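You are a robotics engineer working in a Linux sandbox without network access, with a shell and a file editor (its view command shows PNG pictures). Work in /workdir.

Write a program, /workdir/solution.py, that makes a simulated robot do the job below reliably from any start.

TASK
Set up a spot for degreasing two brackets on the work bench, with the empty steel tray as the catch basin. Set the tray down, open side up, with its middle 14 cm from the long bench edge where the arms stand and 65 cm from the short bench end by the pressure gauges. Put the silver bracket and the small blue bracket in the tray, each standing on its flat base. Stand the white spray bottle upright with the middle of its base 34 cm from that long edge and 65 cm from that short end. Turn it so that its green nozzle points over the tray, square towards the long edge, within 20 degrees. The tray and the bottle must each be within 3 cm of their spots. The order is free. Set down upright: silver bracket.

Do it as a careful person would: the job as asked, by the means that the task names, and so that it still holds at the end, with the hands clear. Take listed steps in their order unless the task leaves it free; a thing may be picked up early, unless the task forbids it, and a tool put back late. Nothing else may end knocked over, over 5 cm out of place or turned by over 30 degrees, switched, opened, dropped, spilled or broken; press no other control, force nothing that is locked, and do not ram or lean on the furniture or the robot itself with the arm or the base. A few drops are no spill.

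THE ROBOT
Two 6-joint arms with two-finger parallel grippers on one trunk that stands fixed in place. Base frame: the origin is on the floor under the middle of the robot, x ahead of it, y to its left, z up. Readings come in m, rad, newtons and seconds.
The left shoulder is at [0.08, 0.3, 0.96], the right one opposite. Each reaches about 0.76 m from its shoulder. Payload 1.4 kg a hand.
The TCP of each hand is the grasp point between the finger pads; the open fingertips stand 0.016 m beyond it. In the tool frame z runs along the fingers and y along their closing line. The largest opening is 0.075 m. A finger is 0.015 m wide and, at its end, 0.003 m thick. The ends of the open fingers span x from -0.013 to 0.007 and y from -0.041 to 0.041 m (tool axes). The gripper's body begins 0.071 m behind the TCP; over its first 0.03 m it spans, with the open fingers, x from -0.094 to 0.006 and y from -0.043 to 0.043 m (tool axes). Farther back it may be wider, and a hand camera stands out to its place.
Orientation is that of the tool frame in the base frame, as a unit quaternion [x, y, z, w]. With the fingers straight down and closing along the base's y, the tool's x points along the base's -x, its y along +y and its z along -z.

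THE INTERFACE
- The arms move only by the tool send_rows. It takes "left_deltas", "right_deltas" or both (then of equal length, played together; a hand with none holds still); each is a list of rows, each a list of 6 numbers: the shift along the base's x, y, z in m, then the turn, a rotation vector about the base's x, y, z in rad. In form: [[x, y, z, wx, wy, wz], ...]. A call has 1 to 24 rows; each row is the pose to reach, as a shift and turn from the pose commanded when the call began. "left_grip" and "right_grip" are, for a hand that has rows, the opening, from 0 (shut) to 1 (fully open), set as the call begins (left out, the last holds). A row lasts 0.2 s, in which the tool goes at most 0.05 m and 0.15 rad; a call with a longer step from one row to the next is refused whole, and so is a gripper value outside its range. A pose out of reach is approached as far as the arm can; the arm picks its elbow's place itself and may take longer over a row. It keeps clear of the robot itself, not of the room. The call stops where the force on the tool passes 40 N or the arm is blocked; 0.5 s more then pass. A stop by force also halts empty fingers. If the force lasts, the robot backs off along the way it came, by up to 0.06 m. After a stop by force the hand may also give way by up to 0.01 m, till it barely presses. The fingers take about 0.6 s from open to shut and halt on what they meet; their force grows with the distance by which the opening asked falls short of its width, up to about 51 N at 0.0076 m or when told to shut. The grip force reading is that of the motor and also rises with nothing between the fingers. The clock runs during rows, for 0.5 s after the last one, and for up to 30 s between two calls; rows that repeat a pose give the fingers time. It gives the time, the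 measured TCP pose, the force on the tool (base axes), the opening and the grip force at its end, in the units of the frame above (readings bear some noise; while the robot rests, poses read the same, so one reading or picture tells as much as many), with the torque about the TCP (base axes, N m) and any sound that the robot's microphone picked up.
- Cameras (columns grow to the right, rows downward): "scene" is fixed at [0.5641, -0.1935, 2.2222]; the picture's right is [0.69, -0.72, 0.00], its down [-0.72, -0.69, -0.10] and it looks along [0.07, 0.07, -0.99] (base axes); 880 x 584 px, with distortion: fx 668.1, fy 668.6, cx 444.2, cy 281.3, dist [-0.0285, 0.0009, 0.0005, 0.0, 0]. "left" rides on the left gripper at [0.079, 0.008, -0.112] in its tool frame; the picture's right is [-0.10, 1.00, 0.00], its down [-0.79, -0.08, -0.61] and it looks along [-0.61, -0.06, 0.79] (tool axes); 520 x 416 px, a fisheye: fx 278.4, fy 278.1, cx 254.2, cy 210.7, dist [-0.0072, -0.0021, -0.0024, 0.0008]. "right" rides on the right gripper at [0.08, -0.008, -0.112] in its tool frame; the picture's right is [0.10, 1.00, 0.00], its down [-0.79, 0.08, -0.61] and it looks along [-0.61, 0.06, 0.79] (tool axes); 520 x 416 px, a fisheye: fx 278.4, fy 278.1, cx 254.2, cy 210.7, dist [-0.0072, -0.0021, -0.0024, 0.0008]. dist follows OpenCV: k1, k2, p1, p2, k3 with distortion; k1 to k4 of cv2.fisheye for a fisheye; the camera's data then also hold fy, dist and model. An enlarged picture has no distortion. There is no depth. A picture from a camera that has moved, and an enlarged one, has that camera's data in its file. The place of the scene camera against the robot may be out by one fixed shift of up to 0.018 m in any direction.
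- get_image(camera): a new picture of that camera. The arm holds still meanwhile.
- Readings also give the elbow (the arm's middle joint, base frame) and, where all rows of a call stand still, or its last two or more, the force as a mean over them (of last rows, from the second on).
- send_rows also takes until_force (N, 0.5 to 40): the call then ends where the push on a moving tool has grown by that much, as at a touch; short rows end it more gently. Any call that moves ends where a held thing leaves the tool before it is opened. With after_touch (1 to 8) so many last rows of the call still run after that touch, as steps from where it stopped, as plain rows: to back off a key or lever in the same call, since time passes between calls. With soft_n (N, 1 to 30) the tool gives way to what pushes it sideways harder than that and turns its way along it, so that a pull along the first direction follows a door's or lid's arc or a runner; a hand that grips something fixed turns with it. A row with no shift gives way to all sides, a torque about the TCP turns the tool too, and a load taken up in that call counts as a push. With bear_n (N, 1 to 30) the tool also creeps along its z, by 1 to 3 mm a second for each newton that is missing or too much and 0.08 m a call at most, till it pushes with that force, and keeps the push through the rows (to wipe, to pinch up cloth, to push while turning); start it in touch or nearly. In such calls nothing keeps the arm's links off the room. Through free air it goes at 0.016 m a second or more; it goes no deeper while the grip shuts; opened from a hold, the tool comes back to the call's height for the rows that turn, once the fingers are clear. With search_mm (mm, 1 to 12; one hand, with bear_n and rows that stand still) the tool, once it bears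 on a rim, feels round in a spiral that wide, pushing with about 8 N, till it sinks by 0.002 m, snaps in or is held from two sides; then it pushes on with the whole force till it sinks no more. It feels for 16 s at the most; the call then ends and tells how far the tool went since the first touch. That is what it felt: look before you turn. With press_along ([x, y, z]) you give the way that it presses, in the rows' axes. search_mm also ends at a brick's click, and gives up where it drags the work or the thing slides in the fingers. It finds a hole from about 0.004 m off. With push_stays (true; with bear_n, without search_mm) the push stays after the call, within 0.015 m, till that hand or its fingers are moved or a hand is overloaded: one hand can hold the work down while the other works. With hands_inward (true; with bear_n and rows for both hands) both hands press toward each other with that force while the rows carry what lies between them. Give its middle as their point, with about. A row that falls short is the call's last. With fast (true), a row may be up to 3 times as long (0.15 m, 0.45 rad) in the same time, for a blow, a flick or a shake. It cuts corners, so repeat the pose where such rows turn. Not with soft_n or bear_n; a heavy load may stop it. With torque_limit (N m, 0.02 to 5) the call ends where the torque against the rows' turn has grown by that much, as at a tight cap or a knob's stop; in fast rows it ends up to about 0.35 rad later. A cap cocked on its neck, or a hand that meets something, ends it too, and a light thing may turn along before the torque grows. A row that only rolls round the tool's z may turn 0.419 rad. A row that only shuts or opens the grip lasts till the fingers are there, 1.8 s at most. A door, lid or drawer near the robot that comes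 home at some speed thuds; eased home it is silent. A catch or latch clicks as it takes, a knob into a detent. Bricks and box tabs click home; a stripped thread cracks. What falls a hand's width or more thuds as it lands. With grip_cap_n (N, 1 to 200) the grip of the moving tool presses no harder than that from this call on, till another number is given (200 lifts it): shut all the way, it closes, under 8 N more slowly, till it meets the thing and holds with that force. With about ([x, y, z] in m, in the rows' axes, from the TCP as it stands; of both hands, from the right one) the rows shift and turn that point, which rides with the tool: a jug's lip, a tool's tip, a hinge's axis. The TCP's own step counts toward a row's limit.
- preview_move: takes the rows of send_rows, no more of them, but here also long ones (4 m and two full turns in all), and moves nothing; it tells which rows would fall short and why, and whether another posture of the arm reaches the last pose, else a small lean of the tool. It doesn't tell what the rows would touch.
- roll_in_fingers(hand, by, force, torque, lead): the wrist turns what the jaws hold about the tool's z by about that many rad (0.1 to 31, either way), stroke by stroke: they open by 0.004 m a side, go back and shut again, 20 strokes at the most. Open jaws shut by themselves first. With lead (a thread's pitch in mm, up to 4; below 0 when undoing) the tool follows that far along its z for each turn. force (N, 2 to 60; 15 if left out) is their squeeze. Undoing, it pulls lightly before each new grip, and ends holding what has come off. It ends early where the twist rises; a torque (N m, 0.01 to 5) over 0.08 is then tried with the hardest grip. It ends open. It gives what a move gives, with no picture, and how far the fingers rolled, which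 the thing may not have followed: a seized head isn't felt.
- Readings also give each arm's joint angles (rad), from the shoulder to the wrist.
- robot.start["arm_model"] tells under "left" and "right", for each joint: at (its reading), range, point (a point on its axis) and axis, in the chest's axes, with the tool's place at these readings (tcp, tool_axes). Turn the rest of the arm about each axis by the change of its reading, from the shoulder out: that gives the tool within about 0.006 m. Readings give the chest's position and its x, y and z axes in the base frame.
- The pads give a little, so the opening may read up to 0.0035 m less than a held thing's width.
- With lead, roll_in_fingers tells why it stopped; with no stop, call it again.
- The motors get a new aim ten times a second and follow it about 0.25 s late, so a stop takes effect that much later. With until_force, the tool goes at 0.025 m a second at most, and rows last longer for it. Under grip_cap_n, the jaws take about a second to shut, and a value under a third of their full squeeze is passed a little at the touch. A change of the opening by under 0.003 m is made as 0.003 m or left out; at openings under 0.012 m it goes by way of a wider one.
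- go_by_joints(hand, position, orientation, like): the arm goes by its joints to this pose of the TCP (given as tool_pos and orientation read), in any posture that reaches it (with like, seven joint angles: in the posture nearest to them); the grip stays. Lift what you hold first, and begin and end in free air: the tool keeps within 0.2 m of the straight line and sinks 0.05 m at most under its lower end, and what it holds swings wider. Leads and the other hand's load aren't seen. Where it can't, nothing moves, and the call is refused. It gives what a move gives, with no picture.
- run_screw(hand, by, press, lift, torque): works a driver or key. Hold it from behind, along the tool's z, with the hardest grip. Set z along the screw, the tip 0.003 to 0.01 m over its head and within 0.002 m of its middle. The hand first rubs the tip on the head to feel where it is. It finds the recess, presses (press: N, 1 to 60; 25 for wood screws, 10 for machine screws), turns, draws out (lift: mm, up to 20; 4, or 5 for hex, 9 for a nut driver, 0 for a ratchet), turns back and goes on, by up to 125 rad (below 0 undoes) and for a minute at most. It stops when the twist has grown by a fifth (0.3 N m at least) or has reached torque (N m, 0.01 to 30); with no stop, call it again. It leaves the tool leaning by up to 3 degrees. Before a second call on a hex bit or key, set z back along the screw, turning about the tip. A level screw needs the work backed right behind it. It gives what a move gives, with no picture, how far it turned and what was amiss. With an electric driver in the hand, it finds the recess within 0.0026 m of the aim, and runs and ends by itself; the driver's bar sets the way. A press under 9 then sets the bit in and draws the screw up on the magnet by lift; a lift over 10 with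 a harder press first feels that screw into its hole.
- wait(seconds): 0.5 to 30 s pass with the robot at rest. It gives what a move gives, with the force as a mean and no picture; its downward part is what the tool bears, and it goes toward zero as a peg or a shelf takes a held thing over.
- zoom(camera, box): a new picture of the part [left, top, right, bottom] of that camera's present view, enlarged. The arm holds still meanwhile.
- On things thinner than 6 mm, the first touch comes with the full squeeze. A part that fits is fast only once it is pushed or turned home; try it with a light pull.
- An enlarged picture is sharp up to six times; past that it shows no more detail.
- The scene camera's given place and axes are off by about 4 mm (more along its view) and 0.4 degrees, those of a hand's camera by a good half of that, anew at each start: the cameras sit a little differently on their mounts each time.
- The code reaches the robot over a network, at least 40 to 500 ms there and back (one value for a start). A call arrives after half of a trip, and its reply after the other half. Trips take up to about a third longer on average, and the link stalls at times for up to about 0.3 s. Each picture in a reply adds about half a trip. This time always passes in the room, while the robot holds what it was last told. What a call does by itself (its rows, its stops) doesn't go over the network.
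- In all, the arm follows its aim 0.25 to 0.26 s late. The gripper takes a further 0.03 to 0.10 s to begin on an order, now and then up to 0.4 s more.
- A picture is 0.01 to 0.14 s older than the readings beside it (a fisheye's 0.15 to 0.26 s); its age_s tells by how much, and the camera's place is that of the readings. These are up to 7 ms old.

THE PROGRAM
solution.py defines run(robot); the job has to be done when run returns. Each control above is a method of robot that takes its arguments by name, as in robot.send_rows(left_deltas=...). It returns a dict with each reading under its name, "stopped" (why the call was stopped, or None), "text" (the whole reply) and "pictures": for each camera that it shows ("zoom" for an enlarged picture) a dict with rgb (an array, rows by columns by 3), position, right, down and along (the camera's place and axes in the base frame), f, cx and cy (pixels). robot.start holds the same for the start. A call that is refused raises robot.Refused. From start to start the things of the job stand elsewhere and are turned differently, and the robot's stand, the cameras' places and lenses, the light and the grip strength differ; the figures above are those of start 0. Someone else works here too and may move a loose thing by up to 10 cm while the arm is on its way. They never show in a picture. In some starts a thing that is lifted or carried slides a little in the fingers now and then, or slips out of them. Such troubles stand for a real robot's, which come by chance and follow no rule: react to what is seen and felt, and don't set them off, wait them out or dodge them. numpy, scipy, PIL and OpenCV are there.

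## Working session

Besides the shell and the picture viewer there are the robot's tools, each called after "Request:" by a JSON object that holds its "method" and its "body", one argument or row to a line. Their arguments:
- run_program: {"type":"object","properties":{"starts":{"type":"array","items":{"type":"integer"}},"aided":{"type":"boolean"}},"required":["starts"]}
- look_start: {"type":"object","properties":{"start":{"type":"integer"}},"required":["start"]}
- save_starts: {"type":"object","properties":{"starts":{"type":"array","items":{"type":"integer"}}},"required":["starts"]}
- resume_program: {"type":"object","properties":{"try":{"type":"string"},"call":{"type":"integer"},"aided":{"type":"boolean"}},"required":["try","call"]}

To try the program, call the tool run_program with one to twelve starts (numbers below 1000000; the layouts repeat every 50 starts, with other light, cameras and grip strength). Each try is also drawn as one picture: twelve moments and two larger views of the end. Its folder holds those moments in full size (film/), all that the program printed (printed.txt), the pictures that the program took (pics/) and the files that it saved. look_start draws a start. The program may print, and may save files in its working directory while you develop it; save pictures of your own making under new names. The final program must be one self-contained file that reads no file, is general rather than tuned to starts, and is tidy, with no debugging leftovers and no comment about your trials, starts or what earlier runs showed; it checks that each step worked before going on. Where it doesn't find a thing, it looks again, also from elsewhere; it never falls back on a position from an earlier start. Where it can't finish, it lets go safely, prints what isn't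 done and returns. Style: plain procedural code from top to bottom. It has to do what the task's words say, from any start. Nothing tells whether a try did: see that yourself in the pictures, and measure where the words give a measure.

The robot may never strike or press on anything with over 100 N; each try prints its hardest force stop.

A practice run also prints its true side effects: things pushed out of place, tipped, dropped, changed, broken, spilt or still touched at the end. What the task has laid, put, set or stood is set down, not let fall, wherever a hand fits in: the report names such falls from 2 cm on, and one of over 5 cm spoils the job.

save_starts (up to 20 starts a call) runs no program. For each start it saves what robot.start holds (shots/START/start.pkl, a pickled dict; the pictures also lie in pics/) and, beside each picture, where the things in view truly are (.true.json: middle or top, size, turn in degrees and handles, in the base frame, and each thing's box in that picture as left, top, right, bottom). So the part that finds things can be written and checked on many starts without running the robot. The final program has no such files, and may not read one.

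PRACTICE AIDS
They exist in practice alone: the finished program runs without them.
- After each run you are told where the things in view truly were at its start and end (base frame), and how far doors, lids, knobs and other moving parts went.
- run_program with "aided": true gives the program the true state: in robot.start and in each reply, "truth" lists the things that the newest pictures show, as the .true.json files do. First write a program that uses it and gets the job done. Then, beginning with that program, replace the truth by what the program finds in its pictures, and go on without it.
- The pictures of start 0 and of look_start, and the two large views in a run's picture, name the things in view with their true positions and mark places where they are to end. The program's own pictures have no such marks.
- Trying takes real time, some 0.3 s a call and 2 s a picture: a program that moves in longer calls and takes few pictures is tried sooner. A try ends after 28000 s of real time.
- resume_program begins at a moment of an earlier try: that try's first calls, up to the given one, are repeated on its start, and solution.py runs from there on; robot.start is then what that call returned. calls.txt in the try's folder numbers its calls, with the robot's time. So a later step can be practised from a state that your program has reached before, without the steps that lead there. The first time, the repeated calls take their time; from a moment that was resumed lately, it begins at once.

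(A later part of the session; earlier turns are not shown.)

```bash
cd /workdir; ls -la . dev dev/src; cat dev/src/00_head.py dev/src/10_shapes.py
```

```text
.:
total 32
drwxr-xr-x  7 agent agent 4096 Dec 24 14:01 .
drwxr-xr-x 22 root  root  4096 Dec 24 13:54 ..
drwxr-xr-x  3 agent agent 4096 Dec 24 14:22 dev
drwxr-xr-x  2 agent agent 4096 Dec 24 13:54 pics
drwxr-xr-x  5 agent agent 4096 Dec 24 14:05 runs
drwxr-xr-x 42 agent agent 4096 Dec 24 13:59 shots
-rw-r--r--  1 agent agent 1456 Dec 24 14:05 solution.py
drwxr-xr-x  3 agent agent 4096 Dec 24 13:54 start0

dev:
total 5528
drwxr-xr-x 3 agent agent    4096 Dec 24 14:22 .
drwxr-xr-x 7 agent agent    4096 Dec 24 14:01 ..
-rw-r--r-- 1 agent agent  473715 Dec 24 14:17 a.jpg
-rw-r--r-- 1 agent agent 1686563 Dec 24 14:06 a.png
-rw-r--r-- 1 agent agent  478081 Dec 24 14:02 b.jpg
-rw-r--r-- 1 agent agent    1141 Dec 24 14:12 col.py
-rw-r--r-- 1 agent agent    1088 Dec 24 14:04 common.py
-rw-r--r-- 1 agent agent    1068 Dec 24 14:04 edges.py
-rw-r--r-- 1 agent agent     618 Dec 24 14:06 grid.py
-rw-r--r-- 1 agent agent     941 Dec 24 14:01 kin.py
-rw-r--r-- 1 agent agent    1213 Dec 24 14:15 lib.py
-rw-r--r-- 1 agent agent    3665 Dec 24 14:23 p1.txt
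-rw-r--r-- 1 agent agent    3702 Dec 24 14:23 p2.txt
-rw-r--r-- 1 agent agent    2572 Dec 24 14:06 pnp.py
-rw-r--r-- 1 agent agent     609 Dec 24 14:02 sheet.py
-rw-r--r-- 1 agent agent  725925 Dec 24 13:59 sheet0.jpg
-rw-r--r-- 1 agent agent  730696 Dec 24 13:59 sheet10.jpg
-rw-r--r-- 1 agent agent  754625 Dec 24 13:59 sheet20.jpg
-rw-r--r-- 1 agent agent  721281 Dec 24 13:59 sheet30.jpg
drwxr-xr-x 2 agent agent    4096 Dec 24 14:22 src
-rw-r--r-- 1 agent agent    1354 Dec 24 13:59 survey.py
-rw-r--r-- 1 agent agent     506 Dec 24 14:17 t_b.py
-rw-r--r-- 1 agent agent    1895 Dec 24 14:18 t_dims.py
-rw-r--r-- 1 agent agent    1358 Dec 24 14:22 t_plan.py
-rw-r--r-- 1 agent agent    1050 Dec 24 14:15 t_scene.py

dev/src:
total 60
drwxr-xr-x 2 agent agent  4096 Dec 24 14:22 .
drwxr-xr-x 3 agent agent  4096 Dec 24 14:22 ..
-rw-r--r-- 1 agent agent  2427 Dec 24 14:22 00_head.py
-rw-r--r-- 1 agent agent  6103 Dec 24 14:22 10_shapes.py
-rw-r--r-- 1 agent agent 14130 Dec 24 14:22 20_vision.py
-rw-r--r-- 1 agent agent  7235 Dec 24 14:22 30_arm.py
-rw-r--r-- 1 agent agent 13737 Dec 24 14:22 40_plan.py
"""Set up a degreasing spot: tray and spray bottle on their spots, both brackets in the tray.

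The program repeats one cycle until the pictures show the job done: survey the bench from
above, choose the next thing, plan a grasp and a low carry, home in on the thing with the
hand camera, carry it and set it down by touch. Poses are 4x4 matrices in the base frame.
"""
import cv2
import numpy as np
from scipy.ndimage import map_coordinates
from scipy.spatial import ConvexHull
from scipy.spatial.transform import Rotation

# The bench, and the spots as (distance from the long edge, distance from the gauge end).
BENCH_TOP, BENCH_DEPTH, BENCH_LENGTH = 0.90, 0.966, 1.63
TRAY_SPOT, BOTTLE_SPOT = (0.14, 0.65), (0.34, 0.65)
TRAY_FLOOR = 0.003

BOTTLE, TRAY, SILVER, BLUE = "spray bottle", "steel tray", "silver bracket", "blue bracket"
BRACKETS = (SILVER, BLUE)
HANDS = ("left", "right")


# ---------------------------------------------------------------- poses

def pose(position=(0, 0, 0), turn=(0, 0, 0)):
    """Poses from positions and rotation vectors; both may be arrays of them."""
    position, turn = np.broadcast_arrays(np.asarray(position, float), np.asarray(turn, float))
    out = np.zeros(position.shape[:-1] + (4, 4))
    out[..., :3, :3] = Rotation.from_rotvec(turn.reshape(-1, 3).copy()).as_matrix().reshape(out[..., :3, :3].shape)
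    out[..., :3, 3] = position
    out[..., 3, 3] = 1
    return out


def vector(x, y, z):
    return np.stack(np.broadcast_arrays(x, y, z), -1).astype(float)


def standing(x, y, yaw, height=0.0):
    """Poses of a thing standing upright on the bench, or at a height above it."""
    return pose(vector(x, y, BENCH_TOP + height), vector(0, 0, yaw))


def yaw_of(poses):
    return np.arctan2(poses[..., 1, 0], poses[..., 0, 0])


def wrap(angle, period=2 * np.pi):
    return (angle + period / 2) % period - period / 2


def apply(poses, points):
    return points @ np.swapaxes(poses[..., :3, :3], -1, -2) + poses[..., None, :3, 3]


def turn_between(a, b):
    return Rotation.from_matrix(b[:3, :3] @ a[:3, :3].T).as_rotvec()


def apart(a, b):
    """Level distance between the places of two poses."""
    return np.linalg.norm(a[..., :2, 3] - b[..., :2, 3], axis=-1)


def grid(*axes):
    return np.stack(np.meshgrid(*axes, indexing="ij"), -1).reshape(-1, len(axes))


def ramp(value, zero_at, one_at):
    return np.clip((value - zero_at) / (one_at - zero_at), 0, 1)


# ---------------------------------------------------------------- the shapes of the things

def block(x, y, z):
    return grid(x, y, z).astype(float)


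def oval(half_x, half_y, z, squareness=2.0, count=20):
    angle = (np.arange(count) + 0.5) * 2 * np.pi / count
    c, s = np.cos(angle), np.sin(angle)
    radius = (abs(c) ** squareness + abs(s) ** squareness) ** (-1 / squareness)
    return vector(half_x * radius * c, half_y * radius * s, z)


def slab(outline, y_from, y_to):
    """An outline in the x-z plane, drawn out along y."""
    return np.array([(x, y, z) for x, z in outline for y in (y_from, y_to)])


def make_shape(parts, spacing):
    """Convex parts as face planes, and points along their edges with the two faces that meet there."""
    planes, points, tangents, faces = [], [], [], []
    for corners in parts:
        hull = ConvexHull(corners)
        planes.append(np.unique(hull.equations.round(5), axis=0))
        for face, others in enumerate(hull.neighbors):
            for opposite, other in enumerate(others):
                normals = hull.equations[[face, other], :3]
                if other < face or normals[0] @ normals[1] > 0.9999:
                    continue
                a, b = corners[np.delete(hull.simplices[face], opposite)]
                length = np.linalg.norm(b - a)
                count = int(length / spacing + 0.6)
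                for share in (np.arange(count) + 0.5) / max(count, 1):
                    points.append(a + share * (b - a))
                    tangents.append((b - a) / length)
                    faces.append(normals)
    return {"parts": parts, "planes": planes, "points": np.array(points),
            "tangents": np.array(tangents), "faces": np.array(faces)}


def bracket_shape(colour):
    """A plate along x with two ears. Probes are (points, colour map, weight)."""
    arc = np.radians(np.arange(10, 171, 20))
    ear = [(-0.0168, 0.008), (0.0168, 0.008)] + list(zip(0.014 * np.cos(arc), 0.024 + 0.014 * np.sin(arc)))
    shape = make_shape([block((-0.035, 0.035), (-0.014, 0.014), (0, 0.008)),
                        slab(ear, -0.014, -0.008), slab(ear, 0.008, 0.014)], 0.004)
    pads = block((-0.031, -0.021, 0.021, 0.031), (-0.009, 0.009), (0.008,))
    ears = block((-0.006, 0.006), (-0.011, 0.0, 0.011), (0.02,))
    shape["probes"] = [(pads, colour, 0.7), (ears, colour, 0.3),
                       (oval(0.044, 0.024, 0.006, 5), colour, -0.8)]
    shape["boxes"] = [((-0.035, -0.014, 0), (0.035, 0.014, 0.008)), ((-0.016, -0.014, 0), (0.016, 0.014, 0.038))]
    shape.update(radius=0.038, height=0.038, period=np.pi, step=0.004)
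    return shape


def tray_shape():
    """A floor, long along x, and four walls."""
    high = (0, 0.022)
    walls = [block((-0.093, 0.093), (side * 0.0585, side * 0.0625), high) for side in (-1, 1)]
    walls += [block((side * 0.096, side * 0.1), (-0.055, 0.055), high) for side in (-1, 1)]
    shape = make_shape(walls + [block((-0.097, 0.097), (-0.059, 0.059), (0, TRAY_FLOOR))], 0.008)
    floor = block(np.linspace(-0.07, 0.07, 4), (-0.035, 0, 0.035), (0.012,))
    shape["probes"] = [(floor, "pale", 0.4), (oval(0.091, 0.054, 0.018, 8, 28), "thing", 0.6),
                       (oval(0.111, 0.074, 0.012, 8, 28), "thing", -0.8)]
    shape["boxes"] = [((-0.1, y, 0), (0.1, y + 0.005, 0.022)) for y in (-0.0625, 0.0575)]
    shape["boxes"] += [((x, -0.0625, 0), (x + 0.005, 0.0625, 0.022)) for x in (-0.1, 0.095)]
    shape.update(radius=0.118, height=0.022, period=np.pi, step=0.008)
    return shape


def bottle_shape():
    """Body, neck, collar, head, nozzle and trigger; the nozzle points along x."""
    body = np.vstack([oval(0.049, 0.026, 0, 2.6), oval(0.0525, 0.029, 0.006, 2.6), oval(0.0525, 0.029, 0.105, 2.6),
                      oval(0.047, 0.026, 0.122, 2.4), oval(0.0135, 0.0135, 0.18)])
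    neck = np.vstack([oval(0.0135, 0.0135, z) for z in (0.179, 0.209)])
    collar = np.vstack([oval(0.016, 0.016, z) for z in (0.208, 0.228)])
    head = slab([(0.045, 0.27), (-0.027, 0.267), (-0.034, 0.259), (-0.04, 0.238), (0.012, 0.24), (0.045, 0.25)],
                -0.013, 0.013)
    nozzle = block((0.045, 0.059), (-0.008, 0.008), (0.253, 0.269))
    trigger = slab([(0.031, 0.247), (0.04, 0.247), (0.047, 0.218), (0.044, 0.202), (0.038, 0.202)], -0.006, 0.006)
    shape = make_shape([body, neck, collar, head, nozzle, trigger], 0.008)
    top = block(np.linspace(-0.028, 0.038, 5), (-0.007, 0.007), (0.262,))
    inside = np.vstack([oval(0.043, 0.02, z, 2.6, 8) for z in (0.01, 0.105)] + [oval(0.016, 0.011, 0.15, 2, 4)])
    around = np.vstack([oval(0.066, 0.042, z, 2.6, 12) for z in (0.01, 0.1)] + [oval(0.072, 0.028, 0.26, 4, 12)])
    green = np.array([(0.052, 0, 0.261), (0.052, 0, 0.266), (0, 0, 0.218)])
    shape["probes"] = [(top, "pale", 0.3), (inside, "thing", 0.4), (green, "green", 0.4), (around, "thing", -0.5)]
    shape["boxes"] = [((-0.0525, -0.029, 0), (0.0525, 0.029, 0.125)), ((-0.042, -0.024, 0.125), (0.042, 0.024, 0.15)),
                      ((-0.028, -0.019, 0.15), (0.028, 0.019, 0.172)), ((-0.016, -0.016, 0.172), (0.016, 0.016, 0.23)),
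                      ((-0.041, -0.013, 0.226), (0.059, 0.013, 0.27)), ((0.031, -0.006, 0.2), (0.047, 0.006, 0.23))]
    shape.update(radius=0.06, height=0.27, period=2 * np.pi, step=0.008)
    return shape


SHAPES = {BOTTLE: bottle_shape(), TRAY: tray_shape(), SILVER: bracket_shape("pale"), BLUE: bracket_shape("blue")}
BENCH_SHAPE = make_shape([block((0, BENCH_DEPTH), (0, BENCH_LENGTH), (-0.001, 0))], 0.015)
LONG_EDGES = dict(BENCH_SHAPE, **{key: BENCH_SHAPE[key][abs(BENCH_SHAPE["tangents"][:, 1]) > 0.9]
                                  for key in ("points", "tangents", "faces")})


def finger_outline(side, opening):
    """Corners of one finger in the tool frame, as two convex parts."""
    sections = [(0.016, -0.013, 0.003), (-0.035, -0.04, 0.021), (-0.071, -0.094, 0.037)]
    rings = [block((back, 0.007), (side * opening / 2, side * (opening / 2 + thick)), (z,))
             for z, back, thick in sections]
    return [np.vstack(rings[:2]), np.vstack(rings[1:])]
```

```bash
cd /workdir; cat dev/src/20_vision.py
```

```text
# ---------------------------------------------------------------- pictures

def project(view, points):
    offset = (points - view["position"]).astype(np.float32)
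    x, y, z = (offset @ np.asarray(view[axis], np.float32) for axis in ("right", "down", "along"))
    k = view.get("dist")
    if view.get("model") == "fisheye":
        radius = np.hypot(x, y) + 1e-9
        angle = np.arctan2(radius, z)
        scale = angle * np.polyval([k[3], k[2], k[1], k[0], 1], np.minimum(angle, 1.4) ** 2) / radius
        x, y = x * scale, y * scale
    else:
        x, y = x / np.maximum(z, 1e-3), y / np.maximum(z, 1e-3)
        if k is not None:
            r2 = np.minimum(x * x + y * y, 4)
            scale = 1 + r2 * (k[0] + r2 * (k[1] + r2 * k[4]))
            x, y = (x * scale + 2 * k[2] * x * y + k[3] * (r2 + 2 * x * x),
                    y * scale + 2 * k[3] * x * y + k[2] * (r2 + 2 * y * y))
    return np.stack([view["f"] * x + view["cx"], view.get("fy", view["f"]) * y + view["cy"]], -1)


def pixel_index(image, pixels):
    rows, columns = image.shape[-2:]
    return (np.clip(pixels[..., 1] + 0.5, 0, rows - 1).astype(int), np.clip(pixels[..., 0] + 0.5, 0, columns - 1).astype(int))


def at(image, pixels):
    return image[pixel_index(image, pixels)]


def analyse(picture):
    """A picture with maps of how its colours differ from the bench's, its gradients and what it can show."""
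    view = dict(picture)
    log = np.log(cv2.GaussianBlur(picture["rgb"].astype(np.float32), (0, 0), 0.7) + 8)
    yellow, red, light = (log[..., 0] + log[..., 1]) / 2 - log[..., 2], log[..., 0] - log[..., 1], log[..., 1]
    bench = (yellow > 0.4) & (abs(red) < 0.35) & (light > np.log(70))
    if bench.sum() < 200:
        bench = yellow >= np.percentile(yellow, 90)
    bench_yellow, bench_red, bench_light = (np.median(channel[bench]) for channel in (yellow, red, light))
    grey = ramp(yellow / max(bench_yellow, 0.4), 0.8, 0.5)
    dark = ramp(light - bench_light, -0.8, -1.2)
    view["blue"] = ramp(yellow, -0.05, -0.4)
    view["green"] = ramp(bench_red - red, 0.15, 0.35) * ramp(yellow, 0.0, 0.2)
    view["pale"] = grey * (1 - dark) * (1 - view["blue"]) * (1 - view["green"])
    view["thing"] = np.maximum.reduce([grey, dark, ramp(abs(bench_red - red), 0.15, 0.35)])
    view["bench"] = (1 - view["thing"]) * ramp(light - bench_light, -0.75, -0.55)
    view["gradients"] = [[cv2.Sobel(channel, cv2.CV_32F, dx, 1 - dx) / 8 for dx in (1, 0)]
                         for channel in (light, 1.5 * yellow, red)]
    view["open"] = np.zeros(light.shape, np.uint8)
    view["open"][2:-2, 2:-2] = 1
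    return view


def cover(view, parts, border):
    """Mark what lies behind these convex parts as hidden."""
    for corners in parts:
        between = (corners[:, None] + corners[None]).reshape(-1, 3) / 2
        outline = cv2.convexHull(np.clip(project(view, between), -5000, 5000).round().astype(np.int32))
        cv2.fillConvexPoly(view["open"], outline, 0)
        cv2.polylines(view["open"], [outline], True, 0, 2 * border + 1)


def cover_thing(view, name, place):
    cover(view, [apply(place, part) for part in SHAPES[name]["parts"]], 2)


def visible_edges(shape, place, view):
    """Edge points of a shape that the camera can see, and the edges' normals in the picture."""
    eye = apply(np.linalg.inv(place), view["position"][None])[0]
    points, faces = shape["points"], shape["faces"]
    facing = np.einsum("nfk,nk->nf", faces, eye - points) > 0
    sharp = np.einsum("nk,nk->n", faces[:, 0], faces[:, 1]) < 0.6
    keep = np.flatnonzero((facing[:, 0] != facing[:, 1]) | (sharp & facing[:, 0]))
    for planes in shape["planes"]:
        rays = eye - points[keep]
        rays /= np.linalg.norm(rays, axis=1, keepdims=True)
        rate = rays @ planes[:, :3].T
        depth = -(points[keep] @ planes[:, :3].T + planes[:, 3]) / np.where(abs(rate) < 1e-9, 1e-9, rate)
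        enters, leaves = np.where(rate < 0, depth, 0).max(1), np.where(rate >= 0, depth, np.inf).min(1)
        keep = keep[leaves - enters < 0.001]
    step = 0.002 * shape["tangents"][keep]
    along = project(view, apply(place, points[keep] + step)) - project(view, apply(place, points[keep] - step))
    length = np.linalg.norm(along, axis=1)
    long_enough = length > 0.3 * np.median(length)
    normals = along[:, ::-1] * (1, -1) / np.maximum(length, 1e-9)[:, None]
    return points[keep][long_enough], normals[long_enough]


def edge_strength(gradients, normal_x, normal_y):
    """From 0 to 1: how clearly an edge runs across the given normal."""
    across = np.sqrt(sum((gx * normal_x + gy * normal_y) ** 2 for gx, gy in gradients))
    along = np.sqrt(sum((gx * normal_y - gy * normal_x) ** 2 for gx, gy in gradients))
    strength = np.maximum(across - along, 0)
    return strength / (strength + 0.04)


def edge_profiles(view, pixels, normals, reach):
    offsets = np.arange(-reach, reach + 0.1, 0.5)
    samples = pixels[:, None] + offsets[:, None] * normals[:, None]
    where = [samples[..., 1], samples[..., 0]]
    gradients = [[map_coordinates(g, where, order=1) for g in pair] for pair in view["gradients"]]
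    return offsets, edge_strength(gradients, normals[:, :1], normals[:, 1:]) * at(view["open"], samples)


def colour_score(shape, places, view):
    score = 0
    for points, colour, weight in shape["probes"]:
        pixels = project(view, apply(places, points))
        score = score + weight * np.where(at(view["open"], pixels), at(view[colour], pixels), 0.4).mean(-1)
    return score


def fit_edges(shape, place, view, pivot, slack, reaches):
    """Move a shape until its edges lie on the picture's.

    It turns about the pivot; slack is how far it may be expected to shift and turn, per axis.
    Returns the place, the mean strength of its edges there and the share of them in view.
    """
    def moved(change):
        return pose(pivot + change[..., :3], change[..., 3:]) @ pose(-pivot) @ place

    change = np.zeros(6)
    for reach in reaches:
        points, normals = visible_edges(shape, moved(change), view)
        pixels = project(view, apply(moved(change + 1e-3 * np.vstack([np.zeros(6), np.eye(6)])), points))
        slope = np.einsum("ink,nk->ni", pixels[1:] - pixels[0], normals) / 1e-3
        offsets, strength = edge_profiles(view, pixels[0], normals, reach)
        best = (strength * np.exp(-0.4 * (offsets / reach) ** 2)).argmax(1)
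        error, trust = offsets[best], strength[np.arange(len(best)), best] ** 2
        step = np.zeros(6)
        for _ in range(4):
            weight = 0.15 * trust / (1 + ((error - slope @ step) / (0.5 + 0.25 * reach)) ** 2) / (0.5 + 0.1 * reach) ** 2
            step = np.linalg.solve(slope.T @ (weight[:, None] * slope) + np.diag(slack ** -2.0),
                                   slope.T @ (weight * error) - change / slack ** 2)
        change += step
    points, normals = visible_edges(shape, moved(change), view)
    pixels = project(view, apply(moved(change), points))
    shown = at(view["open"], pixels) > 0
    strength = edge_profiles(view, pixels, normals, 1.0)[1].max(1)
    return moved(change), strength[shown].sum() / max(shown.sum(), 1), shown.mean()


def best_distinct(shape, spots, scores, count):
    """The best rows of spots (x, y, yaw) that are not mere neighbours of a better one."""
    scores, chosen = scores.copy(), []
    while len(chosen) < count and len(scores) and scores.max() > -np.inf:
        spot = spots[scores.argmax()]
        chosen.append(spot)
        near = np.hypot(*(spots[:, :2] - spot[:2]).T) < 2.6 * shape["step"]
        scores[near & (abs(wrap(spots[:, 2] - spot[2], shape["period"])) < 0.4)] = -np.inf
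    return chosen


def search_near(name, view, guess, radius, yaw_range, pivot, slack):
    """Find a thing within a radius of a guess. Returns its place and a quality from 0 to 1."""
    shape = SHAPES[name]
    centre = guess[:3, 3]
    step = max(0.6 * shape["step"], radius / 22)
    step_px = step * view["f"] / np.linalg.norm(centre - view["position"])
    angles = np.arange(8) * np.pi / 8
    spread = np.ones((2 * int(0.5 * step_px + 0.5) + 1,) * 2, np.uint8)
    edges = np.array([cv2.blur(cv2.dilate(edge_strength(view["gradients"], np.cos(a), np.sin(a)).astype(np.float32),
                                          spread), spread.shape) for a in angles])
    edges[:, view["open"] == 0] = 0.25
    axis = np.arange(-int(radius / step), int(radius / step) + 1) * step
    shifts = grid(axis, axis, (0,))
    shifts = shifts[np.linalg.norm(shifts, axis=1) <= radius]
    turns = np.arange(-min(yaw_range, shape["period"] / 2), min(yaw_range, shape["period"] / 2), 0.11)
    spots, scores = [], []
    for turn in turns:
        turned = guess @ pose(turn=(0, 0, turn))
        points, normals = visible_edges(shape, turned, view)
        bins = np.round(np.arctan2(normals[:, 1], normals[:, 0]) * 8 / np.pi).astype(int) % 8
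        places = pose(shifts) @ turned
        pixels = project(view, apply(places, points[::2]))
        scores.append(edges[(bins[::2],) + pixel_index(edges, pixels)].mean(1) + 0.3 * colour_score(shape, places, view))
        spots.append(shifts + (0, 0, turn))
    best, best_quality = guess, 0.0
    reaches = np.maximum(np.array([2.5, 2, 1.5, 1.2, 1, 0.7, 0.5, 0.3]) * step_px, 2).round()
    for x, y, turn in best_distinct(shape, np.vstack(spots), np.concatenate(scores), 4):
        start = pose((x, y, 0)) @ guess @ pose(turn=(0, 0, turn))
        place, strength, shown = fit_edges(shape, start, view, pivot, slack, reaches)
        quality = (0.75 * strength + 0.25 * colour_score(shape, place, view)) * ramp(shown, 0.1, 0.4)
        if quality > best_quality:
            best, best_quality = place, float(quality)
    return best, best_quality


def search_bench(name, view, bench):
    """The likeliest places of a thing on the near part of the bench, judged by colour."""
    shape = SHAPES[name]
    step = 1.25 * shape["step"]
    spots = apply(bench, grid(np.arange(0, 0.56, step), np.arange(0.1, BENCH_LENGTH - 0.05, step), (0,)))
    points, colour, _ = shape["probes"][0]
    pixels = project(view, spots + (0, 0, points[0, 2]))
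    around = cv2.dilate(view[colour], np.ones((3, 3), np.uint8))
    spots = spots[(at(around, pixels) > 0.4) & (at(view["open"], pixels) > 0), :2]
    yaws = np.arange(0, shape["period"], 0.17)
    scores = [colour_score(shape, standing(*spots.T, yaw), view) for yaw in yaws]
    spots = np.vstack([np.c_[spots, np.full(len(spots), yaw)] for yaw in yaws])
    found = []
    for spot in best_distinct(shape, spots, np.concatenate(scores), 8):
        start = standing(*spot)
        place, strength, _ = fit_edges(shape, start, view, start[:3, 3], ON_BENCH, (3, 2, 2))
        found.append((colour_score(shape, place, view) + 0.5 * strength, place))
    return [place for _, place in sorted(found, key=lambda pair: -pair[0])]


ON_BENCH = np.array([0.03, 0.03, 1e-4, 1e-3, 1e-3, 0.5])


def from_above(view, image, origin, size, cell):
    """An image redrawn on a level grid at bench height; rows run along the origin's x."""
    x, y = np.arange(0, size[0], cell), np.arange(0, size[1], cell)
    pixels = project(view, apply(origin, grid(x, y, (0,)))).reshape(len(x), len(y), 2).astype(np.float32)
    return cv2.remap(image, pixels[..., 0], pixels[..., 1], cv2.INTER_LINEAR)


def find_bench(view):
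    """The bench's corner between the long edge and the gauge end, and the scene camera's error.

    The known size of the bench tells how high and how tilted the camera really is.
    """
    cell, origin, size = 0.004, standing(0.1, -1.6, 0), (1.7, 3.2)
    seen = from_above(view, view["open"].astype(np.float32), origin, size, cell) > 0.99
    top = ((from_above(view, view["bench"], origin, size, cell) > 0.5) & seen).astype(np.uint8)
    count, labels, stats, _ = cv2.connectedComponentsWithStats(cv2.morphologyEx(top, cv2.MORPH_OPEN, np.ones((3, 3))))
    if count < 2:
        return None
    top = (labels == 1 + stats[1:, cv2.CC_STAT_AREA].argmax()).astype(np.float32)
    soft = cv2.GaussianBlur(top, (0, 0), 2)
    rim = (top > cv2.erode(top, np.ones((3, 3)))) & (cv2.erode(seen.astype(np.uint8), np.ones((9, 9))) > 0)
    points = np.argwhere(rim) * cell + origin[:2, 3]
    inward = np.stack([cv2.Sobel(soft, cv2.CV_32F, dx, 1 - dx)[rim] for dx in (0, 1)], -1)
    inward /= np.linalg.norm(inward, axis=1, keepdims=True) + 1e-9
    inside = np.argwhere(top > 0) * cell + origin[:2, 3]

    def border(heading):
        """Where the bench begins along a heading, and over what length that border shows."""
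        way = np.array([np.cos(heading), np.sin(heading)])
        first = np.percentile(inside @ way, 0.1)
        offsets = (points @ way)[inward @ way > 0.95]
        support = [(np.sum(abs(offsets - offset) < 0.005) * cell, offset) for offset in first + np.arange(-0.02, 0.03, 0.002)]
        return max(support)

    yaw = max(np.arange(-0.3, 0.3, 0.005), key=lambda heading: border(heading)[0])
    (edge_length, edge), (end_length, end), (far_length, far_end) = (border(yaw + turn) for turn in (0, np.pi / 2, -np.pi / 2))
    if edge_length < 0.2:
        return None
    end_seen = end_length > 0.15
    if not end_seen:
        end = -far_end - BENCH_LENGTH if far_length > 0.1 else (end - far_end - BENCH_LENGTH) / 2
    rough = standing(0, 0, yaw) @ pose((edge, end, 0))
    slack = np.array([0.05, 0.05, 0.012, 0.007, 0.007, 0.05])
    shape = BENCH_SHAPE if end_seen or far_length > 0.1 else LONG_EDGES
    seen_at = fit_edges(shape, rough, view, view["position"], slack, (12, 10, 8, 6, 4, 3, 2, 2))[0]
    middle = np.array([[0.2, 0.85, 0]])
    level = standing(0, 0, yaw_of(seen_at))
    level[:2, 3] = (apply(seen_at, middle) - apply(level, middle))[0, :2]
    return level, level @ np.linalg.inv(seen_at), end_seen


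def corrected(picture, correction):
    """A picture whose camera is moved by a rigid correction."""
    picture = dict(picture, position=apply(correction, np.asarray(picture["position"])[None])[0])
    for axis in ("right", "down", "along"):
        picture[axis] = correction[:3, :3] @ picture[axis]
    return picture
```

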